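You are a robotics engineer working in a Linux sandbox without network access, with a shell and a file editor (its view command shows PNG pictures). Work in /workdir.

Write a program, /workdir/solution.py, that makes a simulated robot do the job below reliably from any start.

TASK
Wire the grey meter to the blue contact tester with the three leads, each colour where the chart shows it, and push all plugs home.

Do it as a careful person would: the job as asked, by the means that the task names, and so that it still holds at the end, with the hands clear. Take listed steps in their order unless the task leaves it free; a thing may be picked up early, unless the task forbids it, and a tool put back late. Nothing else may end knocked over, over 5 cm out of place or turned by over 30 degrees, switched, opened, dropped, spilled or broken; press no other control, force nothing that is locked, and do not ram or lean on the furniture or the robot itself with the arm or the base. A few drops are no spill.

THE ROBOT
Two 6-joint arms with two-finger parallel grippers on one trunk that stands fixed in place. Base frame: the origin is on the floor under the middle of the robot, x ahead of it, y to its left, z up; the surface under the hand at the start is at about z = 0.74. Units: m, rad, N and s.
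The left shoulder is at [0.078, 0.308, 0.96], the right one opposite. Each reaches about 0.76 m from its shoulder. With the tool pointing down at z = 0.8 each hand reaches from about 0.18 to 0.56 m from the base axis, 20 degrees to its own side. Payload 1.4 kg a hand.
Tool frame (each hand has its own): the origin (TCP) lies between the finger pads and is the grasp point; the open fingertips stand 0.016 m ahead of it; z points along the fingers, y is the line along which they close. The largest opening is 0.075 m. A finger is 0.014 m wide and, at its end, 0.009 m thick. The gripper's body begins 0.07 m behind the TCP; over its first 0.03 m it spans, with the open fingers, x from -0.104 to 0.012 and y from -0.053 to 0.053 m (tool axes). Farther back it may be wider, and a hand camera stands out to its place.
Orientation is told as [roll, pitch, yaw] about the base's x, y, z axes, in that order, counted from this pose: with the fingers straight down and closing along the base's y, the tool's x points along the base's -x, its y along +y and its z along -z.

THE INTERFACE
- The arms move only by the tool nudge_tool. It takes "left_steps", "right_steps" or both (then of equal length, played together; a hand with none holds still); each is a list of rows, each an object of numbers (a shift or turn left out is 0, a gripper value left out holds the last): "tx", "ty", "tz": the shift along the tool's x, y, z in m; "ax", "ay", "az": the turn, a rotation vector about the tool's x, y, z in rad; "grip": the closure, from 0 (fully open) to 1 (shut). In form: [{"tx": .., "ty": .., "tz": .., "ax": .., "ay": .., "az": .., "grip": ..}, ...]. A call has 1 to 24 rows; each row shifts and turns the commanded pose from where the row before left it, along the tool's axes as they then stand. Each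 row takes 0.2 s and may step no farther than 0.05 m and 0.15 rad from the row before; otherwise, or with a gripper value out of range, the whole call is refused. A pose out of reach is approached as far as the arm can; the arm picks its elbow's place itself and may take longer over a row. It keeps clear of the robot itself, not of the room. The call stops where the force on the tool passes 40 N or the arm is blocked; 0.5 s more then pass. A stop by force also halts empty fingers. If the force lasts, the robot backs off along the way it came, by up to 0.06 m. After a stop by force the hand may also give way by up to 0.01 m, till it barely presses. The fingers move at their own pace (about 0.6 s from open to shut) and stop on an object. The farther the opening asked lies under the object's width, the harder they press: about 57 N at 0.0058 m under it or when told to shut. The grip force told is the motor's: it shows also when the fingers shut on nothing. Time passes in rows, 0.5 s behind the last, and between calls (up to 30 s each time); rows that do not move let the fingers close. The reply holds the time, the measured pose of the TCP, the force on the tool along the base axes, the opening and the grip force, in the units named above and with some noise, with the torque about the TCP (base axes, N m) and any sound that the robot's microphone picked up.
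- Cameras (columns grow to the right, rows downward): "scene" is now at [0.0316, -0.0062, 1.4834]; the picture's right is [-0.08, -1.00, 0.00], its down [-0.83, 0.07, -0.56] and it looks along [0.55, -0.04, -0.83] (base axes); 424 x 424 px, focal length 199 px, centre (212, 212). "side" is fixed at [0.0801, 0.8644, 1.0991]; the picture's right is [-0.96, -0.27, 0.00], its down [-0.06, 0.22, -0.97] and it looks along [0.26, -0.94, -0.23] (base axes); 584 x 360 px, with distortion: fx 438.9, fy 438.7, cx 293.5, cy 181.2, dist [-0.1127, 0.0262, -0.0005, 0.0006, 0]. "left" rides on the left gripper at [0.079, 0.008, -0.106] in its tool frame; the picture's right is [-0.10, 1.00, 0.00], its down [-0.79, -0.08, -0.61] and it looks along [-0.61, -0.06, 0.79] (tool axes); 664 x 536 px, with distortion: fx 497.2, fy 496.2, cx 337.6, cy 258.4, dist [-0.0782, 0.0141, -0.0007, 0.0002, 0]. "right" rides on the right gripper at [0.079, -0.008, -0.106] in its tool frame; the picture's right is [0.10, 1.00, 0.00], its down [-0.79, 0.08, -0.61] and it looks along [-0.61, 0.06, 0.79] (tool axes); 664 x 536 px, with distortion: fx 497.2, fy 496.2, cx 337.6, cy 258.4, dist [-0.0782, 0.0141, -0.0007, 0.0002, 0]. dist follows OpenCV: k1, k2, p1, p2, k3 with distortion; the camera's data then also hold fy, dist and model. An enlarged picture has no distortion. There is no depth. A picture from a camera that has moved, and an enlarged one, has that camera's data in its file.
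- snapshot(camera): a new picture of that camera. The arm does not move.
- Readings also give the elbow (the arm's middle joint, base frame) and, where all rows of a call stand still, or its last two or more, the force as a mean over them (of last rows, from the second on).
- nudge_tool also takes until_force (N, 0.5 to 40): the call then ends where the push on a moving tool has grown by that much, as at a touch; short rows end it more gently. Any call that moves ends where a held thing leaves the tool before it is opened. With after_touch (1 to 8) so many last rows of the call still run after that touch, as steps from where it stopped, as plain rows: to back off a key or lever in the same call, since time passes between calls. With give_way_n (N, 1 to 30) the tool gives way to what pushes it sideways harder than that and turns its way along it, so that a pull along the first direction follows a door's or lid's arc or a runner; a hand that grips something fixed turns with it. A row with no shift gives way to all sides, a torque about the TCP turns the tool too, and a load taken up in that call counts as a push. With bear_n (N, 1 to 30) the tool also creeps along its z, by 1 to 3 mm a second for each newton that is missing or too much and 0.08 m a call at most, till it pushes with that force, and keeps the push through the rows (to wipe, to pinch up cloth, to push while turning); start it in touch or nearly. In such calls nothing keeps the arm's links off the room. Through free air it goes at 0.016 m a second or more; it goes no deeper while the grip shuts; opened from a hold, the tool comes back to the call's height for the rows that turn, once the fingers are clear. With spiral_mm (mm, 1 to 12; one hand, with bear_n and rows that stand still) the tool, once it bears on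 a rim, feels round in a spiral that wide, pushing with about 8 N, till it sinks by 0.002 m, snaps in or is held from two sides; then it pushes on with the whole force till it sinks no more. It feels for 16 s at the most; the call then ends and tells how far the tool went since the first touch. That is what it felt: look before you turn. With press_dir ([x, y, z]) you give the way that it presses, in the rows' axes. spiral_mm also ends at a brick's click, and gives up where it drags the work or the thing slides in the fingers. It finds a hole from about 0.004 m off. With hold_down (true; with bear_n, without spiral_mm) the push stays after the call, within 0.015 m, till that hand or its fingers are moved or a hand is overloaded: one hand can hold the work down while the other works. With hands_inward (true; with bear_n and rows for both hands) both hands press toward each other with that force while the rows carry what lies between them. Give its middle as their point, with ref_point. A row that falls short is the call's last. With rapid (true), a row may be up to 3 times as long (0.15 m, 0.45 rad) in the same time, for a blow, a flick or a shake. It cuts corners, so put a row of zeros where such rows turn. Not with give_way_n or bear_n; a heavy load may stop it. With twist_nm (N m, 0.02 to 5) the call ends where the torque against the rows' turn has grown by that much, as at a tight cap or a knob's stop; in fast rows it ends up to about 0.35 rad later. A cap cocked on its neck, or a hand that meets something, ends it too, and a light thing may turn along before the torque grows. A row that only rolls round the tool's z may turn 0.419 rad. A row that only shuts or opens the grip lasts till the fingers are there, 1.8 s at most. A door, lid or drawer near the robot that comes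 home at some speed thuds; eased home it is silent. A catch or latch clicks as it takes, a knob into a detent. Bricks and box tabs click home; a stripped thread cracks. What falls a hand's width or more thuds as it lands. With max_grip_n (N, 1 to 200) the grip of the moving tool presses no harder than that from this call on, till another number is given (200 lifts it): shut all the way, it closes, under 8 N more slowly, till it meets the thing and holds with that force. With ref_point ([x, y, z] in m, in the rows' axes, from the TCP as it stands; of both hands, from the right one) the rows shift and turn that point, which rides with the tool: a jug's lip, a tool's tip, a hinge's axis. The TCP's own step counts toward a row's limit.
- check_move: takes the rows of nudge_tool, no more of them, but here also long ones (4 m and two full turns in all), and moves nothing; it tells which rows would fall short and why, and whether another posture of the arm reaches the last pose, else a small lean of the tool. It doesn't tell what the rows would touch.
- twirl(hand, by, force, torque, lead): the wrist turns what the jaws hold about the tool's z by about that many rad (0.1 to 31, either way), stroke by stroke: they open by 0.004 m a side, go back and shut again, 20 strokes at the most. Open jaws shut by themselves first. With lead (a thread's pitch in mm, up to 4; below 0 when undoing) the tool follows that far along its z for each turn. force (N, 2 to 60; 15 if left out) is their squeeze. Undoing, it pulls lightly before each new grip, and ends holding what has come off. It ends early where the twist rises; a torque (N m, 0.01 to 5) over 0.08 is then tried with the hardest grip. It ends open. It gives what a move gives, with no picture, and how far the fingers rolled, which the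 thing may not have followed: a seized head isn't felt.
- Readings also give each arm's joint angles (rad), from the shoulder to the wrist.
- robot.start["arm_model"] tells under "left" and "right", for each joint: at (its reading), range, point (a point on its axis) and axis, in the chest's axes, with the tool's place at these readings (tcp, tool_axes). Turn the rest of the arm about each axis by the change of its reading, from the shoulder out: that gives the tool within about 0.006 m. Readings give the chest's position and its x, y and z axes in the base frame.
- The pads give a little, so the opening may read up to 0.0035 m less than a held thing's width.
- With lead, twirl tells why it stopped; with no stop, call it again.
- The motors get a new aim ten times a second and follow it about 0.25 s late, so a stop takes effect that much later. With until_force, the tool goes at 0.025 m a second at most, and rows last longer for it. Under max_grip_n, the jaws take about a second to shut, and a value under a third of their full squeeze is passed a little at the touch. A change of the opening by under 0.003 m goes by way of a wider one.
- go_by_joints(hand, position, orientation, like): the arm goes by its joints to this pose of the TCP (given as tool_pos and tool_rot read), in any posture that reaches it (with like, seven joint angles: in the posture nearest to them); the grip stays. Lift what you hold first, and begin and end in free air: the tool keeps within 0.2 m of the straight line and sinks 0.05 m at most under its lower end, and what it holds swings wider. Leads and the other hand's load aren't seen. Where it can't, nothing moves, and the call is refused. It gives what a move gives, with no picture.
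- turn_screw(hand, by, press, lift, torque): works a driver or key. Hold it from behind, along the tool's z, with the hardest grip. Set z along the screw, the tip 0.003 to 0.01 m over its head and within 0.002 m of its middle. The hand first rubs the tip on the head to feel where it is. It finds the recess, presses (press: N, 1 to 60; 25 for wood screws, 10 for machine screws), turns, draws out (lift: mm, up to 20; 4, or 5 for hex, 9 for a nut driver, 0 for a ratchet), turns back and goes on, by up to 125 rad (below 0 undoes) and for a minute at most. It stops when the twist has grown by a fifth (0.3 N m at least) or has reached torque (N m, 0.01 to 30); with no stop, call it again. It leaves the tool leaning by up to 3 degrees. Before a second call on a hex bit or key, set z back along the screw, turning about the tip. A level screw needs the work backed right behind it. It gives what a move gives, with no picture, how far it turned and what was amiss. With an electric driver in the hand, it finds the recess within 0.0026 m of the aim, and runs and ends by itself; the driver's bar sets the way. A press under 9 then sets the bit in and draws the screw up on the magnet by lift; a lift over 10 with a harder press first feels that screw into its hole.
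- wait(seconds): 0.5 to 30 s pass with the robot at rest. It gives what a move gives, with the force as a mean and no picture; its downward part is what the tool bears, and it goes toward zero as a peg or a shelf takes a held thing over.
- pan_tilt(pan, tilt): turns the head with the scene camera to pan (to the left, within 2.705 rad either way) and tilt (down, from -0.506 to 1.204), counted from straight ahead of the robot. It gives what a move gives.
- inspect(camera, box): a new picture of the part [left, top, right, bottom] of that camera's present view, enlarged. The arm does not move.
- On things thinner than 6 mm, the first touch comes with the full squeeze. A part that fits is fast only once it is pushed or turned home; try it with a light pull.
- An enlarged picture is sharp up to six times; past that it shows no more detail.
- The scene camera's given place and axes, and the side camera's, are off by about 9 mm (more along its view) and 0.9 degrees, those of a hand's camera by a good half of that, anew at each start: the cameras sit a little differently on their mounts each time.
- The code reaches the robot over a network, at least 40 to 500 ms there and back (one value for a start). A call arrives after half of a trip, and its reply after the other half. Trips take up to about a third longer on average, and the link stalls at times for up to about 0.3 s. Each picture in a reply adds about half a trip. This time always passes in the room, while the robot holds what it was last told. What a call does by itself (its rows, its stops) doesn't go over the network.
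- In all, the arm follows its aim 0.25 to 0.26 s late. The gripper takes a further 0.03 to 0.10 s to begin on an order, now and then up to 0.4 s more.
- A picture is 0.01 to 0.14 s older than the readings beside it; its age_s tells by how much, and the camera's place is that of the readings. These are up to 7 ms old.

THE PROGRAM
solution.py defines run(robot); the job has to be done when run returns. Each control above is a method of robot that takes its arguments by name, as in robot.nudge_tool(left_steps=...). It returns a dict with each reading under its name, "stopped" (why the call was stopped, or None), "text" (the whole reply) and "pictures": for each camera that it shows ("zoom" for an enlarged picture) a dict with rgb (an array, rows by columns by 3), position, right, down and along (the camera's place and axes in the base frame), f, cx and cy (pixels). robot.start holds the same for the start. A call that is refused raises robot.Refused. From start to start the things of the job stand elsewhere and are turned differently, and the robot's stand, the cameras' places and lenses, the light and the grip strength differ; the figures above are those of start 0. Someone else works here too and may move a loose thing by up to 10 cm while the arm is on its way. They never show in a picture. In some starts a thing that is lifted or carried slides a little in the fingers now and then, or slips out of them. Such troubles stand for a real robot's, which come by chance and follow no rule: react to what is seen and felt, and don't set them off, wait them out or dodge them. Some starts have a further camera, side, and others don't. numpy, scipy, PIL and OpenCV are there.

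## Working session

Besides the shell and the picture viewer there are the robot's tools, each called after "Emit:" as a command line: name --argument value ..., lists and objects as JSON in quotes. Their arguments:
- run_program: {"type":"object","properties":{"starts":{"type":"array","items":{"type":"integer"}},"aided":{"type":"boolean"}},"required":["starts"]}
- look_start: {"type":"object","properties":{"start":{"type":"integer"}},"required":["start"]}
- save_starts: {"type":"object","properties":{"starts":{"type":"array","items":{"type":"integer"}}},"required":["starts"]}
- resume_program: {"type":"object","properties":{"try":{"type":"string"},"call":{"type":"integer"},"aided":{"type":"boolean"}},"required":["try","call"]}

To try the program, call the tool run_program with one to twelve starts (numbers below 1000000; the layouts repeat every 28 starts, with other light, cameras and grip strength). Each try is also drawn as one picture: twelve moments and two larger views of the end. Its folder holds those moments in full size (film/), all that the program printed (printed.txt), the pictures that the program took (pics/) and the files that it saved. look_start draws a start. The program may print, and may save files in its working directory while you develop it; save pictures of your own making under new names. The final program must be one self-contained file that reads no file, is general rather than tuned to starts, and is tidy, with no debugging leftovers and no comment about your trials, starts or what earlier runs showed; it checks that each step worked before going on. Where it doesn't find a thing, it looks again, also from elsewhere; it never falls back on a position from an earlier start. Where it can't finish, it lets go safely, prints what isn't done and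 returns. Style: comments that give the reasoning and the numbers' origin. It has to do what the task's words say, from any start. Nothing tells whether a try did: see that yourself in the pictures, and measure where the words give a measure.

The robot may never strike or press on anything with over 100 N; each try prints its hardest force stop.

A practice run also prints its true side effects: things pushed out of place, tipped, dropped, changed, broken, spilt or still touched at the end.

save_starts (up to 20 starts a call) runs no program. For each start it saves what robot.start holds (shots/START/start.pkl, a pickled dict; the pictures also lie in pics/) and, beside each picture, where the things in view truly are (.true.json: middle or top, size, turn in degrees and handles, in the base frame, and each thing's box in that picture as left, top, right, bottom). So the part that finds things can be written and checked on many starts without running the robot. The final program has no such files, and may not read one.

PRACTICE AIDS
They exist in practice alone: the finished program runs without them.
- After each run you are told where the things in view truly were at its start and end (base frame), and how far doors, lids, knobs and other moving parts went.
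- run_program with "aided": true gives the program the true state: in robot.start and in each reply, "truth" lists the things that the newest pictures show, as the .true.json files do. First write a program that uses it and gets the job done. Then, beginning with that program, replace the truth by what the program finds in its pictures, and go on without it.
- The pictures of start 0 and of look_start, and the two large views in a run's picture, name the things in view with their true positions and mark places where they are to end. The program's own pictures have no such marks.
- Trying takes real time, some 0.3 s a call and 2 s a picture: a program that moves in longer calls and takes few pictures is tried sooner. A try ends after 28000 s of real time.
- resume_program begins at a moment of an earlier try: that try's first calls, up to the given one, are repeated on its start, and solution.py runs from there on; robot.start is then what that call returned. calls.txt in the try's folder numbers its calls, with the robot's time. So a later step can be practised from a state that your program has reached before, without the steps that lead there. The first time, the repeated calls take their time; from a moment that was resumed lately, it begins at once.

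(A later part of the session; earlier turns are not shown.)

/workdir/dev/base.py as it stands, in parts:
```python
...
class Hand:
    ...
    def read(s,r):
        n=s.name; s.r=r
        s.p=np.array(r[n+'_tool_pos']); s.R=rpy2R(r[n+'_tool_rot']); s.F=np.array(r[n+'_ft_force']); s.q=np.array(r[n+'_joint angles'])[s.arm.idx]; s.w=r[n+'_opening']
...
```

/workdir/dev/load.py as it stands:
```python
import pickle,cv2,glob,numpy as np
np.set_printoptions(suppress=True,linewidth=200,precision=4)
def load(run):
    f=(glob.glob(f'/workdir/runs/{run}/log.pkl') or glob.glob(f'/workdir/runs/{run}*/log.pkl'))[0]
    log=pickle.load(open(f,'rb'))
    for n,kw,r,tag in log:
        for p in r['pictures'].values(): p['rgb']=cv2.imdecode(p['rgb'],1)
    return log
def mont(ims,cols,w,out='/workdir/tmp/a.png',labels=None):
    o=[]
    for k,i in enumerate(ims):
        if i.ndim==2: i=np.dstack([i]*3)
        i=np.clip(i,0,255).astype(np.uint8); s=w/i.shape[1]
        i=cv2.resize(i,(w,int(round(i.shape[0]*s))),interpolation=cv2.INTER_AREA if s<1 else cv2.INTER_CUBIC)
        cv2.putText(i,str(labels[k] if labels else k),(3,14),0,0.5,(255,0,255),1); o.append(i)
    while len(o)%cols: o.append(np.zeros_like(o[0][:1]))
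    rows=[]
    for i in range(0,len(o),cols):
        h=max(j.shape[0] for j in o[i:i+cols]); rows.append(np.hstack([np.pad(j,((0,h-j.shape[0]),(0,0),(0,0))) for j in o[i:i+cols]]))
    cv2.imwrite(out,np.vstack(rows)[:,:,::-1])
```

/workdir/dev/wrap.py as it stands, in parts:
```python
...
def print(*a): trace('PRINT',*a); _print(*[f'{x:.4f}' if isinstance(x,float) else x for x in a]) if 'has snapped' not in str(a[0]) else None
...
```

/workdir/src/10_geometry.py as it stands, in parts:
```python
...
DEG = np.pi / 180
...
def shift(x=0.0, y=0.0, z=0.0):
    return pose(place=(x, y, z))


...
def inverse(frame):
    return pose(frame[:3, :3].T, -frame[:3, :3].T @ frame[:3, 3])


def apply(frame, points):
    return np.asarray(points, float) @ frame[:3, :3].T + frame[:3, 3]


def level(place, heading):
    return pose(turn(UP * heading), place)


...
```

```bash
cd /workdir && sed -n 290,600p src/60_job.py; cat dev/wrap.py dev/logger.py; cat dev/lib.py
```

```text
                    best = min(best, (cost + (9 if plan is None else plan.cost), poses[-1]), key=cost_of)
        return best[1]

    # ------------------------------------------------------------ picking and laying down

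    def look_down(self, hand, point, heading):
        stations = self.room.lookouts(hand, point, heading)
        if not stations:
            raise Trouble(f"the {hand.side} hand cannot look there")
        self.room.travel(hand, stations[0])

    def see_plug(self, hand, colour, plug, reach, swing):
        """The pose of the lying plug that the hand's camera shows within reach (m) and swing (degrees) of this."""
        view, middle = hand.look(around(plug, reach)), plug @ shift(-BODY / 2)
        ground = Ground(view, middle[:3, 3], reach + 50 * MM, self.room)
        match = colour_match(view.rgb, ground.table, colour)
        for _, frame in ground.plugs(colour, heading_of(plug) + np.arange(-swing, swing + 1, 10) * DEG):
            if distance(frame @ shift(-BODY / 2), middle) < 1.5 * reach:
                frame, outline = fit_plug(view, match, frame, [0.15, 0.1, 0.3, 0.03, 0.03, 0.012],
                                          np.array([4, 2.5, 1.2, 0.7, 0.5, 0.4]) * MM)
                trace("see", colour, eul(frame), outline)
                if outline > 0.4:
                    return level(frame[:3, 3], heading_of(frame))
        raise Trouble(f"the hand's camera does not show the {colour} plug")

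    def search(self):
        """Look over the table with the hands for plugs that the head does not see, first where the plate or a
        box hides it from the head. Returns what to go on with, if anything."""
        room, looked = self.room, []
        points = grid(shift(z=FLAT) @ room.middle, 0, np.arange(-0.3, 0.13, 0.04), 1, np.arange(-0.5, 0.5, 0.04))
        points = points[room.on_table(points) & (room.gaps(points + 0.07 * UP) > 8 * MM)]
        for point in sorted(points, key=lambda point: (room.in_sight(self.ground.eye, point), np.linalg.norm(point))):
            hand = min(self.able(), key=lambda hand: np.linalg.norm(hand.chain.points[0] - point))
            bearing = np.arctan2(*(point - hand.chain.points[0])[1::-1])
            if any(np.linalg.norm(point - other) < 75 * MM for other in looked) \
                    or not room.lookouts(hand, point, bearing):
                continue
            looked.append(point)
            self.park(but=hand)
            self.look_down(hand, point, bearing)
            known = len(self.loose)
            self.note_plugs(Ground(hand.look(), point, 0.15, room))
            choice = self.choose() if len(self.loose) > known else None
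            if choice:
                return choice
        return None

    def pick(self, job, plug, plan):
        """Take up the plug, after two closer looks. Returns the plan that was carried out."""
        hand = plan.hand
        hand.grip(plan.opening)
        self.look_down(hand, apply(plug, [-BODY / 2, 0, 0]), heading_of(plug @ skewed(plan.grasp, plan.skew) @ AHEAD))
        try:
            plug = self.see_plug(hand, job.colour, plug, 45 * MM, 180)
        except Trouble:
            self.setbacks.append((plug, "absent", 1))
            raise
        plan = self.plan(job, plug, [hand], ("plug", "carry"))
        if plan is None:
            raise Trouble(f"the fingers have no room at the {job.colour} plug")
        hand.grip(plan.opening)
        self.room.travel(hand, *above(plug @ skewed(plan.grasp, plan.skew), 30))
        plug = self.see_plug(hand, job.colour, plug, 18 * MM, 20)
        target = plug @ skewed(plan.grasp, plan.skew)
        trace("plan", plan.kind, plan.cost, plan.skew / DEG, eul(plan.grasp))
        if self.room.strain(hand, [target], plan.opening, 0) == np.inf:
            raise Trouble(f"the fingers have no room at the {job.colour} plug")
        high = hand.lower(target, tip_height(plan.grasp) + FLAT)
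        hand.grip(0)
        trace("grip", high * 1000, hand.opening * 1000, hand.force)
        if not HOLDING[0] < hand.opening < HOLDING[1]:
            raise Trouble(f"the fingers did not get the {job.colour} plug by its flats")
        hand.held, self.taken_at = inverse(shift(z=high) @ plan.grasp), hand.pose
        hand.move(*above(hand.pose, 45))
        self.check_held(hand, job.colour)
        return plan

    def check_held(self, hand, colour):
        """Measure how the plug sits in the fingers; it may have slid or slipped out."""
        view = hand.look(around(hand.pose @ hand.held, 8 * MM))
        if hand.opening < HOLDING[0]:
            raise Trouble(f"the {colour} plug slipped out of the fingers")
        guess = hand.pose @ hand.held
        plug, fit = held_plug(view, guess)
        trace("held", eul(inverse(guess) @ plug), eul(inverse(plug) @ hand.pose), fit, covered(view, plug, colour))
        if covered(view, plug, colour) > 0.15:
            raise Caught(f"another lead lies between the fingers with the {colour} plug")
        # The picture tells the distance from the camera only to 2 mm: take over no more than the excess.
        sight = unit(guess[:3, 3] - view.frame[:3, 3])
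        farther = (plug @ shift(REAR) - guess @ shift(REAR))[:3, 3] @ sight
        hand.held = inverse(hand.pose) @ shift(*-sight * np.clip(farther, -2.5 * MM, 2.5 * MM)) @ plug

    def lay_down(self, hand, job):
        """Lay the held plug on a bare part of the table, from where it can be plugged in."""
        room, places = self.room, []
        lean = np.arctan2(hand.held[2, 0], abs(hand.held[0, 0]))
        for x, y, heading in itertools.product((-0.05, -0.08, -0.11), np.arange(-0.3, 0.31, 0.03), range(-60, 61, 20)):
            spot = room.middle @ level([x, y, FLAT], heading * DEG)
            # A plug that has slid in the fingers must not make the hand lean more than the camera allows.
            target = spot @ pose(turn([0, max(lean - 45 * DEG, 0), 0])) @ inverse(hand.held)
            lowest = min(tip_height(target), apply(target @ hand.held, BODY_CORNERS)[:, 2].min())
            cost = 20 * self.ground.litter(spot, (-50, 15), (-25, 25)) + abs(heading) / 60 + 4 * distance(spot, hand.pose)
            places.append((cost, spot, above(shift(z=TABLE + 0.5 * MM - lowest) @ target, 35, 0), hand))
        target = self.best_place(job, places)
        if target is None:
            raise Trouble("there is no free place for the plug")
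        self.set_down(hand, target)

    def set_down(self, hand, target):
        self.room.travel(hand, *above(target, 35))
        hand.lower(target)
        self.release(hand)

    def release(self, hand):
        hand.grip(OPENING + 4 * MM)
        hand.held = None
        hand.move(*above(hand.pose, 35))

    def drag(self, job, plug, plan):
        """Draw a plug that the fingers cannot get at over the table by its lead, gently held."""
        hand, piece = plan.hand, plan.thing
        hand.grip(plan.opening)
        self.look_down(hand, piece[:3, 3], heading_of(piece @ skewed(plan.grasp, plan.skew) @ AHEAD))
        ground = Ground(hand.look(around(piece @ shift(BODY / 2), 35 * MM)), piece[:3, 3], 60 * MM, self.room)
        piece = ground.lead_at(job.colour, [piece @ level([0, side * MM, 0], bend * DEG) @ shift(7 * MM)
                                            for side in range(-18, 19) for bend in range(-30, 31, 10)])
        if piece is None:
            raise Trouble(f"the hand's camera does not show the {job.colour} lead")
        target, places = piece @ shift(-7 * MM) @ skewed(plan.grasp, plan.skew), []
        for length, bend in itertools.product(np.arange(0.04, 0.17, 0.02), np.arange(-75, 76, 15) * DEG):
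            # The plug trails the hand, so it ends on the line from the hand to where it lies now.
            way = -length * turn(UP * bend) @ piece[:3, 0]
            end = piece[:3, 3] + way
            ahead = unit((plug[:3, 3] - end) * [1, 1, 0])
            spot = level(end + ahead * distance(plug, piece) + UP * (FLAT - CABLE), np.arctan2(ahead[1], ahead[0]))
            if self.room.on_table(end) and self.room.gaps(np.linspace(plug[:3, 3], spot[:3, 3], 9)).min() > 0:
                places.append((5 * length + abs(bend) + 10 * self.ground.litter(spot, (-40, -10), (-22, 22)), spot,
                               [shift(*way * share + UP * 5 * MM) @ target for share in (0.3, 0.6, 1)], hand))
        goal = self.best_place(job, places)
        if goal is None or self.room.strain(hand, [target], plan.opening, 0) == np.inf:
            raise Trouble(f"there is no room to draw the {job.colour} lead")
        self.room.travel(hand, *above(target, 25))
        high = hand.lower(target, 0.3 * MM)
        hand.grip(2 * MM)
        trace("drag", high * 1000, hand.opening * 1000, eul(target), eul(goal))
        if not 2.3 * MM < hand.opening < 5.5 * MM:
            raise Trouble(f"the fingers did not get the {job.colour} lead alone")
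        hand.move(*above(hand.pose, 5), shift(z=high) @ goal, step=10 * MM)
        self.release(hand)

    # ------------------------------------------------------------ plugging in

    def see_socket(self, hand, job, reach):
        """Bring the box's frame and the hand's levelling up to date from the face."""
        box, face = self.room.boxes[job.box], self.room.faces[job.box]
        view = hand.look()
        seen = face.track(view, box, reach)
        if seen is None:
            seen = face.search(view, box)
            seen = None if seen is None else face.track(view, seen, 12 * MM)
        if seen is None:
            raise Trouble(f"the {job.box}'s face is not in sight")
        trace("face", eul(inverse(box) @ seen))
        moved = distance(seen, box) > 25 * MM
        self.room.boxes[job.box] = hand.level_on(seen, heading_of(seen if moved else box))
        return moved

    def push(self, hand, socket, deepest):
        """Push the plug along its axis, harder where it does not go on, until it snaps home or has come to the
        deepest place allowed. It slides with 5 to 10 N and snaps at about 14 N; at 31 N the box would slide.
        Returns where the body's front stands before the face (0 is home)."""
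        grasp, force = inverse(hand.held), 2
        lead = (hand.aim - hand.read)[:3, 3]
        depth = (inverse(socket) @ hand.pose @ hand.held)[0, 3]
        while not hand.snapped and depth < deepest and max(force + 4, -hand.force @ socket[:3, 0]) < (22 if depth > ENTERED else 14):
            goal = socket @ shift(depth + MM)
            hand.press(goal @ grasp, goal[:3, 3], socket[:3, 0] * force, lead)
            place = (inverse(socket) @ hand.pose @ hand.held)[:3, 3]
            trace("push", force, place * 1000, socket[:3, :3].T @ hand.force, "snap" * hand.snapped)
            if place[0] < ENTERED:                            # not yet in the hole: keep the pin before it
                lead = lead - 0.5 * socket[:3, 1:3] @ place[1:]
            force += 1.5 * (place[0] - depth < 0.8 * MM)
            depth = place[0]
        goal = socket @ shift(depth)
        hand.press(goal @ grasp, goal[:3, 3], np.zeros(3), lead)
        trace("relax", (inverse(socket) @ hand.pose @ hand.held)[:3, 3] * 1000, socket[:3, :3].T @ hand.force)
        return depth

    def plug_in(self, hand, job):
        room = self.room

        def station(back, left=0.0, up=0.0):
            return room.socket(job) @ shift(-back * MM, left * MM, up * MM) @ inverse(hand.held)
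        room.travel(hand, station(35, up=40))
        if self.see_socket(hand, job, 20 * MM):
            room.travel(hand, station(35, up=40))
            self.see_socket(hand, job, 10 * MM)
        self.check_held(hand, job.colour)
        if room.strain(hand, [station(28), station(11)], hand.opening, 0) == np.inf \
                or room.margins(hand, [station(11)], hand.opening)[2] < 10 * MM:
            raise Trouble(f"the {job.colour} plug cannot go in as it is held")
        hand.move(station(28))
        self.see_socket(hand, job, 10 * MM)
        hand.snapped = False
        try:
            # The hole takes a pin from about 1.5 mm off. Should it stand on the rim, try round that place.
            for left, up in ((0, 0), (0, 0), (0, 1.5), (0, -1.5), (1.5, 0), (-1.5, 0)):
                hand.settle(station(21), MM)
                self.check_held(hand, job.colour)
                self.see_socket(hand, job, 6 * MM)
                hand.settle(station(17, left, up), 0.5 * MM)
                socket = room.socket(job) @ shift(0, left * MM, up * MM)
                spare = -overhang(inverse(hand.held), job.box)
                depth = self.push(hand, socket, 4 * MM if spare > 0 else spare - 1.5 * MM)
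                if depth > ENTERED or hand.snapped:
                    self.push_home(hand, job, socket, depth)
                    break
            if not hand.snapped:
                raise Trouble(f"the {job.colour} plug does not go home")
        except Trouble:
            if not hand.snapped:
                hand.move(station(28), step=5 * MM)           # straight back, in case the pin is in its hole
                raise
        hand.grip(OPENING)
        hand.held = None
        room.seated.add(job)
        print(f"The {job.colour} plug has snapped into the {job.box}'s socket {job.socket + 1}.")
        hand.move(shift(*-12 * MM * room.socket(job)[:3, 0] + 45 * MM * UP) @ hand.pose, step=10 * MM)

    def push_home(self, hand, job, socket, depth):
        """Where the fingers have come to the face before the plug is home, take it farther back, by its tail
        if need be, and push again."""
        for _ in range(2):
            if not hand.snapped:
                grasp = inverse(hand.held)
                grasp = shift(-max(overhang(grasp, job.box) + 5 * MM, 3 * MM)) @ grasp
                hand.grip(OPENING)
                hand.settle(socket @ shift(depth) @ grasp, 0.7 * MM)
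                hand.grip(0)
                trace("regrip", hand.opening * 1000, eul(grasp))
                hand.held = inverse(grasp)
                depth = self.push(hand, socket, 4 * MM)

    # ------------------------------------------------------------ the whole

    def let_go(self, hand, job, caught):
        """After a trouble: lay down what the hand still holds, and free the fingers. What is caught goes back
        to where it came from."""
        ways = [lambda: self.lay_down(hand, job), lambda: self.set_down(hand, self.taken_at)]
        for way in ways[::-1] if caught else ways:
            if hand.held is not None and hand.opening > 2 * CABLE:
                try:
                    way()
                except Trouble as trouble:
                    print(f"Laying the plug down did not work: {trouble}.")
        if hand.opening < HOLDING[1] or hand.held is not None:
            self.release(hand)

    def attempt(self, job, plug, plan):
        """Carry out a plan. What did not work at this plug costs more the next time, so that other ways are
        tried in turn."""
        trace("JOB", tuple(job), plan.hand.side, eul(plug), plan.kind, plan.cost)
        self.park(but=plan.hand)
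        try:
            if plan.kind == "drag":
                self.drag(job, plug, plan)
            elif self.pick(job, plug, plan).kind == "carry":
                self.lay_down(plan.hand, job)
            else:
                self.plug_in(plan.hand, job)
        except Trouble as trouble:
            print(f"Trying again: {trouble}.")
            caught = isinstance(trouble, Caught) and plan.hand.opening > HOLDING[0]
            self.setbacks += [(plug, "plug", 8), (plug, "carry", 4)] if caught else []
            self.let_go(plan.hand, job, caught)
        if job not in self.room.seated:
            self.setbacks.append((plug, plan.kind, 3))

    def work(self):
        if not self.get_ready():
            print("Not done: the boxes or the chart were not found, so nothing is wired.")
            return
        for _ in range(self.ROUNDS):
            try:
                self.survey()
                choice = self.open_jobs() and (self.choose() or self.search())
                if not choice:
                    break
                self.attempt(*choice)
            except Trouble as trouble:
                print(f"Looking again: {trouble}.")
        for job in self.open_jobs():
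            print(f"Not done: the {job.colour} plug is not in the {job.box}'s socket {job.socket + 1}.")


def run(robot):
    Wiring(robot).work()


# ---- development wrapper
import pickle,time,traceback
_R=[None]; _T=[]; RES=[]
def eul(T): return np.r_[(T[:3,3]*1000).round(1),Rotation.from_matrix(T[:3,:3]).as_euler('xyz',degrees=True).round(1)]
def trace(*a):
    s=' '.join(f'{x:.2f}' if isinstance(x,float) else str(x) for x in a)
    _T.append(f'[{len(_R[0].log)-1}] '+s)
_look=Hand.look
def _look2(self,at=None):
    import sys
    _R[0].tag=sys._getframe(1).f_code.co_name
    v=_look(self,at); _R[0].log[-1][2]['state']=dict(frame=v.frame,pose=self.pose,held=self.held,opening=self.opening,tilt=self.tilt,sag=self.sag,side=self.side,boxes=dict(_R[1].room.boxes),job=_R[2]); _R[0].tag=''; return v
Hand.look=_look2
_pick=Wiring.pick
def _pick2(self,job,plug,plan):
    _R[2]=tuple(job); return _pick(self,job,plug,plan)
Wiring.pick=_pick2
_print=print
def print(*a): trace('PRINT',*a); _print(*[f'{x:.4f}' if isinstance(x,float) else x for x in a]) if 'has snapped' not in str(a[0]) else None
def run(robot):
    np.set_printoptions(suppress=True,linewidth=200,precision=1)
    robot=Logged(robot); W=Wiring(robot); _R[:]=[robot,W,None]; t=time.process_time()
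    try: W.work()
    except Exception: _print(traceback.format_exc()[-700:])
    finally:
        _print('seated',len(W.room.seated),'cpu %.0f'%(time.process_time()-t)); robot.dump(); open('trace.txt','w').write('\n'.join(_T)+'\n')
        pickle.dump(dict(boxes=W.room.boxes,wall=W.room.wall,middle=W.room.middle,head=W.head_error,res=RES,faces={k:f.__dict__ for k,f in W.room.faces.items()}),open('room.pkl','wb'))
class Logged:
    """development only: keeps every reply"""
    def __init__(s,robot):
        s._r=robot; s.start=robot.start; s.Refused=robot.Refused; s.log=[]; s.tag=''; s._keep('start',{},robot.start)
    def _keep(s,name,kw,r):
        import cv2
        q={k:v for k,v in r.items() if k!='pictures'}
        q['pictures']={c:{**p,'rgb':cv2.imencode('.png',p['rgb'])[1]} for c,p in r.get('pictures',{}).items()}
        s.log.append((name,kw,q,s.tag))
    def __getattr__(s,name):
        def f(**kw):
            r=getattr(s._r,name)(**kw); s._keep(name,kw,r); return r
        return f
    def dump(s):
        import pickle
        pickle.dump(s.log,open('log.pkl','wb'))
import sys,json,time,pickle,glob; sys.path.insert(0,'/workdir/dev')
from load import *
for f in sorted(glob.glob('/workdir/src/[1-9]*.py')): exec(compile(open(f).read(),f,'exec'))
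def start(s): return pickle.load(open(f'/workdir/shots/{s}/start.pkl','rb'))
def things(s):
    th={}
    for c in ['scene','side','left','right']:
        for x in json.load(open(f'/workdir/shots/{s}/pics/000_{c}.true.json'))['things']:
            if 'lead' not in x['name']: th[(x['name'],tuple(np.round(x['centre'],2)))]=x
    return [x for k,x in sorted(th.items())]
def eul(T): return np.r_[(T[:3,3]*1000).round(1),Rotation.from_matrix(T[:3,:3]).as_euler('xyz',degrees=True).round(1)]
def line3(im,v,a,b,col=(0,255,0),k=1):
    p=(v.pixels(np.linspace(a,b,12))+.5)*k-.5
    cv2.polylines(im,[np.round(p*8).astype(np.int32)],False,col,1,cv2.LINE_AA,3)
class Replay:
    """feeds logged picture replies from index i on"""
    def __init__(s,log,i): s.log=log; s.i=i; s.start=log[0][2]
    def __getattr__(s,name):
        def f(**kw):
            n,k,r,t=s.log[s.i]; s.i+=1; assert n==name,(n,name); return r
        return f
def mosaic(log,i):
    """the head mosaic that begins with the snapshot at index i"""
    view=View(log[i][2]['pictures']['scene'])
    view.rgb=cv2.resize(view.rgb,None,fx=4,fy=4)
    view.size,view.focal,view.centre=view.size*4,view.focal*4,view.centre*4+1.5
    i+=1
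    while i<len(log) and log[i][0]=='inspect' and log[i][1]['camera']=='scene':
        tile=View(log[i][2]['pictures']['zoom']); scale=view.focal/tile.focal
        cv2.warpAffine(tile.rgb,np.c_[np.diag(scale),view.centre-scale*tile.centre],tuple(map(int,view.size)),view.rgb,borderMode=cv2.BORDER_TRANSPARENT); i+=1
    return view
def surveys(log): return [i for i,(n,k,r,t) in enumerate(log) if n=='snapshot' and k['camera']=='scene' and i+1<len(log) and log[i+1][0]=='inspect']
def room_of(run,log):
    d=pickle.load(open(f'/workdir/runs/{run}/room.pkl','rb'))
    rb=Replay(log,0); hands=[Hand(rb,s) for s in('left','right')]; room=Room(hands)
    room.boxes,room.wall,room.middle=d['boxes'],d['wall'],d['middle']
    for k,v in d['faces'].items(): room.faces[k]=Face.__new__(Face); room.faces[k].__dict__=v
    return room,hands,d['head']
np.set_printoptions(suppress=True,linewidth=200,precision=2)
def trace(*a): print(*a)
RES=[]
```

```bash
cd /workdir && python3 - <<'E'
import json
d=json.load(open('shots/0/pics/000_scene.true.json'))
for x in d['things']: print({k:v for k,v in x.items() if k!='box'})
print([k for k in d if k!='things'])
E
ls runs; ls tmp | head -80; cat tmp/t.py; cat tmp/v.py; cat tmp/s2.py; cat tmp/hcache.py tmp/h4.py tmp/h5.py; cat dev/load.py
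```

```text
{'name': 'black test lead', 'centre': [0.375, 0.013, 0.743], 'corners': [[0.385, -0.196, 0.749], [0.46, 0.205, 0.747], [0.418, 0.203, 0.742], [0.346, -0.18, 0.747]], 'top_z': 0.749}
{'name': 'black plug', 'centre': [0.485, 0.2, 0.747], 'size': [0.013, 0.013, 0.056], 'yaw': -101.0, 'tilt': 90, 'foot_top_z': [0.74, 0.753]}
{'name': 'black plug', 'centre': [0.411, -0.2, 0.747], 'size': [0.013, 0.013, 0.056], 'yaw': -99.0, 'tilt': 87, 'foot_top_z': [0.739, 0.756]}
{'name': 'yellow test lead', 'centre': [0.283, -0.105, 0.743], 'corners': [[0.313, -0.34, 0.742], [0.391, -0.344, 0.747], [0.329, 0.15, 0.748], [0.252, 0.13, 0.742]], 'top_z': 0.748}
{'name': 'yellow plug', 'centre': [0.355, 0.152, 0.747], 'size': [0.013, 0.013, 0.056], 'yaw': -86.0, 'tilt': 89, 'foot_top_z': [0.74, 0.754]}
{'name': 'yellow plug', 'centre': [0.417, -0.341, 0.747], 'size': [0.013, 0.013, 0.056], 'yaw': -83.0, 'tilt': 90, 'foot_top_z': [0.74, 0.753]}
{'name': 'red test lead', 'centre': [0.356, -0.04, 0.743], 'corners': [[0.352, -0.318, 0.742], [0.467, -0.329, 0.747], [0.462, 0.26, 0.747], [0.349, 0.244, 0.742]], 'top_z': 0.747}
{'name': 'red plug', 'centre': [0.488, 0.261, 0.747], 'size': [0.013, 0.013, 0.056], 'yaw': -88.0, 'tilt': 90, 'foot_top_z': [0.74, 0.753]}
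{'name': 'red plug', 'centre': [0.493, -0.329, 0.747], 'size': [0.013, 0.013, 0.056], 'yaw': -90.0, 'tilt': 90, 'foot_top_z': [0.74, 0.753]}
{'name': 'blue contact tester', 'centre': [0.552, -0.187, 0.789], 'size': [0.2, 0.13, 0.098], 'yaw': -93.0, 'tilt': 0, 'foot_top_z': [0.74, 0.838]}
{'name': 'grey meter', 'centre': [0.562, 0.036, 0.798], 'size': [0.2, 0.13, 0.117], 'yaw': -85.0, 'tilt': 0, 'foot_top_z': [0.74, 0.857]}
['time_s']
003_start0
004_start0
005_start0
006_start0
007_start0
008_start0
009_start0
010_start0
010_start1
010_start16
010_start20
010_start22
010_start24
010_start25
010_start26
010_start3
010_start5
010_start6
010_start8
011_start1
011_start16
011_start20
011_start24
011_start3
011_start5
011_start6
011_start8
012_start14
013_start20
014_start14
015_start14
015_start2
015_start20
015_start3
a.png
ba.py
f1.py
fp.py
fp2.py
fp3.py
h1.py
h2.py
h3.py
h4.py
h5.py
hcache.py
held.pkl
hfit.py
k.py
k2.py
m.py
mont.py
p1.py
pl.py
pl2.py
plan1.py
plan2.py
poses.pkl
prof
reach.py
reach2.py
s1.py
s2.py
s3.py
scenes0.png
scenes1.png
scenes2.png
t.py
t1.py
t2.py
t3.py
t4.py
tips.py
tips2.py
v.py
w.py
import sys,re
run=sys.argv[1]; a=int(sys.argv[2]) if len(sys.argv)>2 else 0; b=int(sys.argv[3]) if len(sys.argv)>3 else 10**6
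skip=sys.argv[4].split(',') if len(sys.argv)>4 else ['seated','face','relax','held']
P=[]
def flush():
    if P: print(f'[{P[0][0]}] pushes {len(P)}: from {P[0][2]} to {P[-1][2]} F {P[-1][1]} {P[-1][3]}'); P.clear()
for l in open(f'/workdir/runs/{run}/trace.txt'):
    l=re.sub(r'np\.float\d+\(([^)]*)\)',r'\1',l.rstrip()); l=re.sub(r' +',' ',l).replace('[ ','[').replace("'","").replace('.0,',',').replace('.0)',')')
    m=re.match(r'\[(\d+)\] (\w+)',l)
    if not m or not a<=int(m[1])<=b: continue
    if m[2]=='push' and 'allpush' not in skip:
        q=re.match(r'\[(\d+)\] push (\S+) (\[.*?\]) (.*)',l); P.append(q.groups()); continue
    flush()
    if m[2] not in skip: print(l[:250])
flush()
import sys; sys.path.insert(0,'dev')
from load import *
log=load(sys.argv[1]); tags=sys.argv[2].split(','); cols=int(sys.argv[3]); w=int(sys.argv[4])
ims=[];lab=[]
for i,(n,kw,r,tag) in enumerate(log):
    if (tag in tags or 'all' in tags or str(i) in tags) and r['pictures'] and i>0:
        for c,p in r['pictures'].items(): ims.append(p['rgb']); lab.append(f'{i} {kw.get("camera")} {tag}')
print(lab)
mont(ims,cols,w,labels=lab)
exec(open('/workdir/dev/lib.py').read())
run=sys.argv[1]; log=load(run); room,hands,head=room_of(run,log); S=surveys(log); print(S)
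ims=[]
for i in map(int,sys.argv[2].split(',')):
    v=mosaic(log,i); v.frame=shift(*-head)@v.frame
    g=Ground(v,(room.middle@shift(-0.05))[:3,3],0.5,room)
    flat,_=v.flatten(g.points); flat=np.ascontiguousarray((flat*(0.5+0.5*g.shown[...,None])).astype(np.uint8))
    for c in COLOURS:
        for sc,f in g.plugs(c):
            print(c,round(sc,2),eul(f)[[0,1,5]]); p=g.cells(apply(f,[[0,0,0],[-BODY,0,0]]))[:,::-1].astype(int); cv2.line(flat,tuple(p[0]),tuple(p[1]),(0,255,0),1); cv2.circle(flat,tuple(p[0]),2,(0,255,255),-1)
    ims.append(flat[::-1,::-1][280:850])
cv2.imwrite('tmp/a.png',np.vstack(ims)[...,::-1])
exec(open('/workdir/dev/lib.py').read())
import os
D=pickle.load(open('tmp/held.pkl','rb')) if os.path.exists('tmp/held.pkl') else {}
for run in sys.argv[1:]:
    log=pickle.load(open(f'runs/{run}/log.pkl','rb'))
    for i,(n,kw,r,tag) in enumerate(log):
        if tag=='check_held' and r['state']['held'] is not None: D[run,i]=(list(r['pictures'].values())[0],r['state'])
pickle.dump(D,open('tmp/held.pkl','wb')); print(len(D))
exec(open('/workdir/dev/lib.py').read()); exec(open('tmp/hfit.py').read())
D=pickle.load(open('tmp/held.pkl','rb')); ims=[]; lab=[]
keys=[(a.split(':')[0],int(i)) for a in sys.argv[1:] for i in a.split(':')[1].split(',')]
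for k in keys:
    p,st=D[k]; p=dict(p,rgb=cv2.imdecode(p['rgb'],1)); v=View(p,st['frame']); g=st['pose']@st['held']
    t=time.time(); R=[]; plug,fit=held_plug(v,g,R); t=time.time()-t
    c=v.pixels(apply(plug,[-20*MM,0,0])).astype(int)
    im=np.ascontiguousarray(np.clip((np.log(v.rgb+6)-np.log(12))/np.log(220/12)*255,0,255).astype(np.uint8))
    for p in v.pixels(marks(v,plug@pose(turn([R[-1],0,0])),plug[:3,:3],HELD)[0]):
        cv2.circle(im,tuple(np.round(p*8).astype(int)),11,(0,255,0),-1,cv2.LINE_AA,3)
    ims.append(np.pad(im,((220,220),(200,200),(0,0)))[c[1]:c[1]+420,c[0]+20:c[0]+380]); lab.append(f'{k[1]} {eul(inverse(plug)@st["pose"]@AHEAD)} {fit:.2f}'); print(lab[-1],round(t,1))
mont(ims,4,470,labels=lab)
exec(open('/workdir/dev/lib.py').read()); exec(open('tmp/hfit.py').read())
from multiprocessing import Pool
cv2.setNumThreads(1)
D=pickle.load(open('tmp/held.pkl','rb'))
groups=[]; 
for k in D:
    if sys.argv[1:] and not any(a in k[0] for a in sys.argv[1:]): continue
    st=D[k][1]
    if st['held'][0,0]>0 or st['opening']<0.01: continue
    if groups and groups[-1][-1][0]==k[0] and k[1]-groups[-1][-1][1]<27 and D[groups[-1][-1]][1]['job']==st['job']: groups[-1].append(k)
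    else: groups.append([k])
def do(g):
    held=D[g[0]][1]['held']; out=f"{g[0][0]} {D[g[0]][1]['job'][0]:6} {eul(inverse(held))[[0,2,4]]}"
    for k in g:
        p,st=D[k]; v=View(dict(p,rgb=cv2.imdecode(p['rgb'],1)),st['frame']); R=[]
        plug,fit=held_plug(v,st['pose']@held,R); held=inverse(st['pose'])@plug
        h=inverse(held); e=Rotation.from_matrix((h@AHEAD)[:3,:3]).as_euler('yxz',degrees=True)
        out+=f" | {k[1]}: {h[0,3]*1e3:.1f} {h[2,3]*1e3:.1f} p{-e[0]:.1f} y{e[2]:.1f} r{R[-1]/DEG:.0f} f{fit:.1f}"
    return out
with Pool(2) as P:
    for o in P.imap(do,groups): print(o)
import pickle,cv2,glob,numpy as np
np.set_printoptions(suppress=True,linewidth=200,precision=4)
def load(run):
    f=(glob.glob(f'/workdir/runs/{run}/log.pkl') or glob.glob(f'/workdir/runs/{run}*/log.pkl'))[0]
    log=pickle.load(open(f,'rb'))
    for n,kw,r,tag in log:
        for p in r['pictures'].values(): p['rgb']=cv2.imdecode(p['rgb'],1)
    return log
def mont(ims,cols,w,out='/workdir/tmp/a.png',labels=None):
    o=[]
    for k,i in enumerate(ims):
        if i.ndim==2: i=np.dstack([i]*3)
        i=np.clip(i,0,255).astype(np.uint8); s=w/i.shape[1]
        i=cv2.resize(i,(w,int(round(i.shape[0]*s))),interpolation=cv2.INTER_AREA if s<1 else cv2.INTER_CUBIC)
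        cv2.putText(i,str(labels[k] if labels else k),(3,14),0,0.5,(255,0,255),1); o.append(i)
    while len(o)%cols: o.append(np.zeros_like(o[0][:1]))
    rows=[]
    for i in range(0,len(o),cols):
        h=max(j.shape[0] for j in o[i:i+cols]); rows.append(np.hstack([np.pad(j,((0,h-j.shape[0]),(0,0),(0,0))) for j in o[i:i+cols]]))
    cv2.imwrite(out,np.vstack(rows)[:,:,::-1])
```

```bash
cd /workdir && ls runs/015_start14 && cat > tmp/c1.py <<'E'
exec(open('/workdir/dev/lib.py').read())
for run in ['015_start14','015_start3']:
    log=pickle.load(open(f'runs/{run}/log.pkl','rb'))
    last=[r for n,k,r,t in log if r.get('truth') and any('meter' in x['name'] for x in r['truth'])]
    seen={}
    for r in last[-12:]:
        for x in r['truth']:
            if 'lead' not in x['name']: seen[x['name'],tuple(np.round(x['centre'],2))]=x
    B={x['name']:x for x in seen.values() if 'plug' not in x['name']}
    for n,b in B.items():
        print(n,b)
        F=level(b['centre'],(b['yaw']+90)*DEG)@shift(-0.065)
        for x in seen.values():
            if 'plug' in x['name']:
                p=apply(inverse(F),x['centre'])
                if abs(p[1])<0.1: print('  ',x['name'],(p*1000).round(1),x['centre'][2],x['yaw'],x['tilt'])
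E
python3 tmp/c1.py
```

```text
calls.txt
film
film.png
log.pkl
pics
printed.txt
room.pkl
solution.py
trace.txt
grey meter {'name': 'grey meter', 'centre': [0.573, 0.082, 0.798], 'size': [0.2, 0.13, 0.117], 'yaw': -87.0, 'tilt': 0, 'foot_top_z': [0.74, 0.857]}
   black plug [-13.6 -67.  -11. ] 0.787 -87.0 90
   yellow plug [-14.   21.2 -11. ] 0.787 -87.0 89
   red plug [-15.7  65.3 -11. ] 0.787 -87.0 91
blue contact tester {'name': 'blue contact tester', 'centre': [0.595, -0.152, 0.789], 'size': [0.2, 0.13, 0.098], 'yaw': -91.0, 'tilt': 0, 'foot_top_z': [0.74, 0.838]}
   black plug [-14.2  65.6  -2. ] 0.787 -91.0 90
   yellow plug [-14.9 -65.4  -2. ] 0.787 -92.0 91
   red plug [-14.4  21.6  -2. ] 0.787 -91.0 90
grey meter {'name': 'grey meter', 'centre': [0.553, 0.033, 0.798], 'size': [0.2, 0.13, 0.117], 'yaw': -72.0, 'tilt': 0, 'foot_top_z': [0.74, 0.857]}
   black plug [-18.6 -66.4 -11. ] 0.787 -72.0 91
   yellow plug [-14.2  21.5 -11. ] 0.787 -72.0 90
   red plug [-15.5  66.1 -11. ] 0.787 -72.0 90
   black plug [-14.5 -66.7 -11. ] 0.787 -72.0 90
blue contact tester {'name': 'blue contact tester', 'centre': [0.534, -0.211, 0.789], 'size': [0.2, 0.13, 0.098], 'yaw': -102.0, 'tilt': 0, 'foot_top_z': [0.74, 0.838]}
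   black plug [-15.4  65.7  -2. ] 0.787 -101.0 91
   yellow plug [-13.8 -66.8  -2. ] 0.787 -101.0 91
   red plug [-14.1  21.   -2. ] 0.787 -101.0 90
```

```bash
cd /workdir && ls runs/015_start20/film; python3 tmp/v.py 015_start20 study_face 2 660; python3 tmp/t.py 015_start20 0 2000 | head -120
```

```text
00_0s.png
01_28s.png
02_109s.png
03_181s.png
04_301s.png
05_544s.png
06_661s.png
07_812s.png
08_958s.png
09_1097s.png
10_1400s.png
11_1503s.png
['23 right study_face', '27 right study_face']
[31] loose [(black, 0.91, 484, -188, -50), (black, 0.77, 245, -559, 120), (red, 0.96, 732, -242, -50), (red, 0.91, 264, -601, -50), (yellow, 0.98, 264, -451, -30), (yellow, 0.91, 565, -56, -30)]
[31] JOB (black, meter, 3) right [484.5 -187.7 746.7 0. 0. -50. ] plug 0.89
[34] see black [486.1 -178.1 746.1 -1.1 -0.2 -44.7] 0.92
[36] see black [486.5 -178.8 740.7 1.9 10. -44. ] 0.58
[36] plan plug 0.89 0.00 [-34.2 0. 8.6 180. 45. 180. ]
[40] grip 8.78 11.70 [-6.3 2. 11.7]
[53] pushes 4: from [-17.2 -0.2 0.2] to [-15.8 -1. -0.6] F 6.50 [-16.2 -2.9 9.2]
[70] pushes 8: from [-16.9 -1.3 0.1] to [-2.9 -1.5 1.6] F 8.00 [-14.1 -3.7 5.2] snap
[79] PRINT The black plug has snapped into the meters socket 4.
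[84] loose [(black, 0.77, 245, -559, 120), (black, 0.6, 269, -609, -70), (red, 0.97, 732, -242, -50), (red, 0.91, 264, -601, -50), (yellow, 0.98, 264, -451, -30), (yellow, 0.9, 565, -56, -30)]
[84] JOB (yellow, meter, 1) right [564.7 -55.9 746.7 0. 0. -30. ] plug 0.89
[86] see yellow [564.9 -45.7 746.2 -0. -0.6 -27.7] 0.95
[88] see yellow [560.4 -46.9 748.2 1.8 0.3 -28.4] 0.92
[88] plan plug 0.89 0.00 [-34.2 0. 8.6 180. 45. 180. ]
[104] grip 1.66 11.80 [-2.8 -2. 1.7]
[121] pushes 11: from [-15.4 -0.4 0.5] to [-5.1 -1.4 0.4] F 5.00 [-11.5 -2.7 5.6] snap
[133] PRINT The yellow plug has snapped into the meters socket 2.
[139] loose [(black, 0.77, 246, -560, 120), (black, 0.61, 269, -609, -70), (red, 0.96, 732, -242, -50), (red, 0.91, 264, -602, -50), (yellow, 0.99, 264, -452, -30)]
[139] JOB (yellow, tester, 3) right [263.7 -451.9 746.7 0. 0. -30. ] carry 9.60
[142] see yellow [255.4 -453.3 744.1 1.5 0.9 -26.3] 0.91
[144] see yellow [257.3 -457.2 742.3 -1.1 1.4 -26.9] 0.94
[144] plan plug 6.42 40.00 [-29. 0. 12.8 180. 18. 180. ]
[153] grip 1.54 11.70 [0.5 -0.4 0.2]
[158] PRINT Trying again: the yellow plug cannot go in as it is held.
[173] loose [(red, 0.98, 258, -598, -60), (red, 0.97, 732, -242, -50), (yellow, 0.86, 357, -364, -10)]
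[173] JOB (yellow, tester, 3) right [357.4 -364.2 746.7 0. 0. -10. ] plug 3.28
[176] see yellow [357.4 -362.4 749.5 -6.8 -1.4 -5.7] 0.87
[178] see yellow [357.3 -362.8 747.6 -8.6 -1.9 -5.9] 0.92
[178] plan plug 3.01 0.00 [-29. 0. 12.8 180. 18. 180. ]
[191] grip -0.75 11.90 [-0.4 1.1 -0.2]
[211] pushes 8: from [-18.7 0.4 -1.1] to [-15.7 0. 0.5] F 9.50 [-12.7 0.5 1.7]
[235] pushes 7: from [-18.9 0.4 -1.5] to [-15.6 -0.5 0.4] F 9.50 [-16.1 -0.4 -3.3]
[259] pushes 8: from [-18.6 0.3 -2.3] to [-15.6 -0.1 0.9] F 9.50 [-14.9 -0.6 -1.9]
[274] pushes 2: from [-23.4 -0.3 0.4] to [-22.9 -0.3 0.4] F 3.50 [-14.5 -3.8 31.4]
[280] STOP stopped in row 1 (right hand): the force on the tool passed its limit at 48 N (the readings are from after the stop); the commanded pose is now the measured one [-2.5 0.4 15.6]
[281] PRINT Trying again: the right arm was stopped (stopped in row 1 (right hand): the force on the tool passed its limit at 48 N (the readings are from after the stop); the commanded pose is now the measured one).
[294] loose [(black, 0.67, 240, -559, 120), (red, 0.99, 250, -586, -40), (red, 0.91, 735, -239, -30), (yellow, 0.97, 196, -594, -70)]
[294] JOB (yellow, tester, 3) right [196.1 -594.3 746.7 0. 0. -70. ] plug 4.07
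[297] see yellow [184.9 -598.5 754.9 -12.1 5.2 -69. ] 0.92
[300] see yellow [183.3 -601.4 754.6 -15.6 5.1 -69.7] 0.84
[300] plan plug 3.28 0.00 [-29. 0. 12.5 180. 12. 180. ]
[314] grip 0.96 12.50 [0.3 0.4 0.1]
[334] pushes 8: from [-12.8 0.5 1.1] to [-5.3 -0.1 0.9] F 6.50 [-8.2 0.4 5.2]
[349] regrip 12.00 [-40.4 -0.3 12.2 -180. 17.9 180. ]
[350] pushes 8: from [-4.6 -0. 0.1] to [3. 0.3 2.3] F 11.00 [-12.2 -0.5 -1.1] snap
[359] PRINT The yellow plug has snapped into the testers socket 4.
[364] loose [(black, 0.63, 239, -559, 120), (red, 0.99, 250, -586, -40), (red, 0.91, 733, -238, -30)]
[364] JOB (red, meter, 0) right [732.7 -237.9 746.7 0. 0. -30. ] plug 2.55
[367] see red [737.1 -236.6 754.9 -0.7 -1.6 -36.5] 0.90
[370] see red [733.8 -236.2 750.4 0.6 -2.9 -38.3] 0.86
[370] plan plug 4.14 30.00 [-34.2 0. 8.6 180. 45. 180. ]
[382] grip 1.46 12.00 [1.8 1.1 2.5]
[384] PRINT Trying again: no free way for the right arm.
[400] loose [(black, 0.64, 239, -559, 120), (red, 0.99, 250, -586, -40), (red, 0.94, 586, -147, -40)]
[400] JOB (red, meter, 0) right [586.3 -147. 746.7 0. 0. -40. ] plug 0.89
[403] see red [589.8 -144.8 745.8 12.4 -4.4 -46.8] 0.77
[405] see red [579.8 -141. 749.6 2.4 0.1 -46.3] 0.90
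[405] plan plug 0.94 0.00 [-34.2 0. 8.6 180. 45. 180. ]
[417] grip 2.01 11.80 [-0.7 2.6 5.6]
[433] pushes 13: from [-14.8 -0.6 0.9] to [-2.1 -2. 1.1] F 6.50 [-8.8 -2.4 2.7] snap
[447] PRINT The red plug has snapped into the meters socket 1.
[453] loose [(red, 0.96, 250, -585, -30)]
[453] JOB (red, tester, 1) right [249.7 -584.9 746.7 0. 0. -30. ] drag 8.44
[472] drag -2.02 3.40 [172.3 -560.8 755.1 180. 45. 160. ] [146.6 -530.2 760.1 180. 45. 160. ]
[481] loose [(red, 0.99, 228, -554, -20)]
[481] JOB (red, tester, 1) right [227.8 -553.6 746.7 0. 0. -20. ] plug 1.43
[484] see red [216.2 -559.4 744.6 -3.9 1. -15.8] 0.94
[487] see red [216. -561.9 741.4 -2.2 2.9 -16.9] 0.88
[487] plan plug 1.23 0.00 [-34.5 0. 9.1 180. 40. 180. ]
[492] grip 3.64 11.80 [-0.3 -0.2 0.4]
[515] pushes 17: from [-14.5 -0.9 1. ] to [-2. -1.1 -0.7] F 17.00 [-20.4 -4.1 1.1]
[538] regrip 11.90 [-40.3 -0.3 10.3 -180. 43.5 -180. ]
[539] pushes 6: from [-1.8 -0.6 -0.2] to [2.2 -1.4 0.9] F 8.00 [-9.8 -0.4 0.9] snap
[546] PRINT The red plug has snapped into the testers socket 2.
[552] loose []
[555] JOB (black, tester, 0) right [222.9 -449.6 746.7 0. 0. -150. ] plug 4.38
[561] see black [191.7 -463.1 748.8 -4. 0.6 9.2] 0.65
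[561] PRINT Trying again: the fingers have no room at the black plug.
[565] loose []
[568] JOB (black, tester, 0) right [224.8 -457.4 746.7 0. 0. -160. ] carry 9.50
[570] PRINT Trying again: the hands camera does not show the black plug.
[575] loose []
[578] JOB (black, tester, 0) right [225.8 -457.4 746.7 0. 0. -160. ] carry 12.53
[580] PRINT Trying again: the hands camera does not show the black plug.
[585] loose []
[594] JOB (black, tester, 0) right [202.2 -162.7 746.7 0. 0. 40. ] carry 7.86
[597] see black [189.7 -175.6 747. -0.3 -3.2 28.3] 0.15
[597] see black [151.1 -238.1 746.1 0.8 4.1 -130.3] 0.18
[597] see black [203.7 -221.4 746.9 -0. -0. 49.9] 0.24
[597] PRINT Trying again: the hands camera does not show the black plug.
[602] loose []
[612] JOB (black, tester, 0) right [203.2 -162.7 746.7 0. 0. 40. ] carry 10.86
[614] see black [187.9 -175. 747.1 -0.2 -0.3 38.9] 0.03
[614] see black [151.4 -237.3 746. 0.7 4.2 -130.1] 0.16
[614] see black [205.5 -221.4 749. -0.1 -0.2 49.7] 0.25
[614] PRINT Trying again: the hands camera does not show the black plug.
[619] loose []
[632] JOB (black, tester, 0) right [270.7 -105.3 746.7 0. 0. -120. ] carry 5.50
[635] see black [307.5 -68.2 752.1 -9.2 0.9 -137.9] 0.31
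[635] PRINT Trying again: the hands camera does not show the black plug.
[640] loose []
[653] JOB (black, tester, 0) right [391.5 -73.4 746.7 0. 0. 100. ] plug 0.89
[655] see black [382.7 -40.2 749.9 4.1 0.8 -70.4] 0.37
[655] PRINT Trying again: the hands camera does not show the black plug.
[660] loose [(black, 0.6, 545, -507, -40)]
[672] JOB (black, tester, 0) right [297.4 -142. 746.7 0. 0. -150. ] carry 5.50
[674] see black [322.9 -100.1 759.5 -5.1 3.9 -145.1] 0.34
[674] see black [352.9 -131.2 754.5 -0. 1.2 -155.1] 0.33
[674] PRINT Trying again: the hands camera does not show the black plug.
[678] loose []
[690] JOB (black, tester, 0) right [270.7 -110.8 746.7 0. 0. -130. ] carry 8.50
[692] see black [315.3 -90.1 759.5 -0.1 6.2 -130.4] 0.52
[694] PRINT Trying again: the hands camera does not show the black plug.
[698] loose []
[711] JOB (black, tester, 0) right [274.7 -111.3 746.7 0. 0. -120. ] carry 11.50
[713] see black [315.4 -80.8 755.6 0.1 8.3 -120.2] 0.40
[715] PRINT Trying again: the hands camera does not show the black plug.
[720] loose []
[732] JOB (black, tester, 0) right [380.3 -11.2 746.7 0. 0. 10. ] plug 1.17
[734] see black [320.9 -73.8 750.4 -3.4 2.5 -134.6] 0.36
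```

View /workdir/runs/015_start20/film.png

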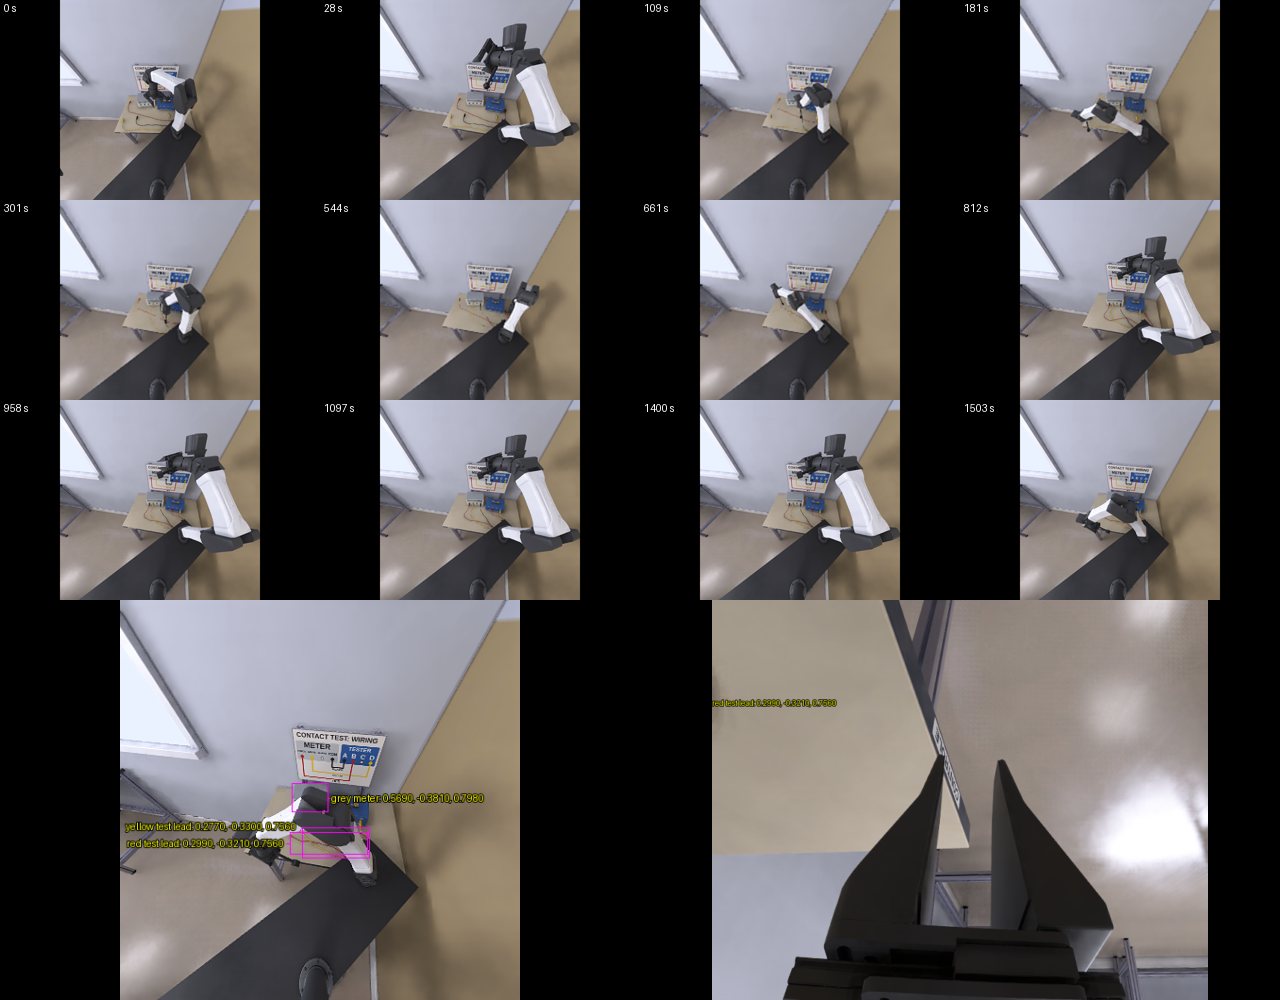

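View /workdir/tmp/a.png

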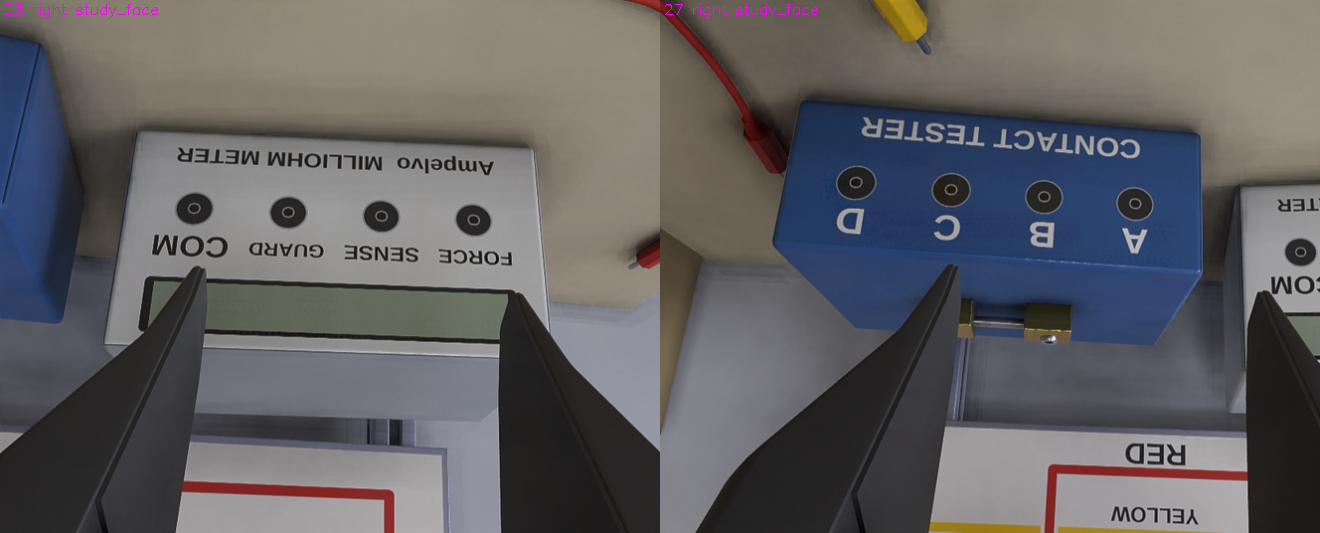

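```bash
cd /workdir && python3 - <<'E'
import cv2,numpy as np
a=cv2.imread('start0/pics/000_side.png'); b=cv2.imread('shots/8/pics/000_right.png'); c=cv2.imread('shots/20/pics/000_right.png')
a=cv2.resize(a,None,fx=2.2,fy=2.2,interpolation=cv2.INTER_CUBIC)
cv2.imwrite('tmp/b.png',np.hstack([b,c]))
E
```

```text
(no output)
```

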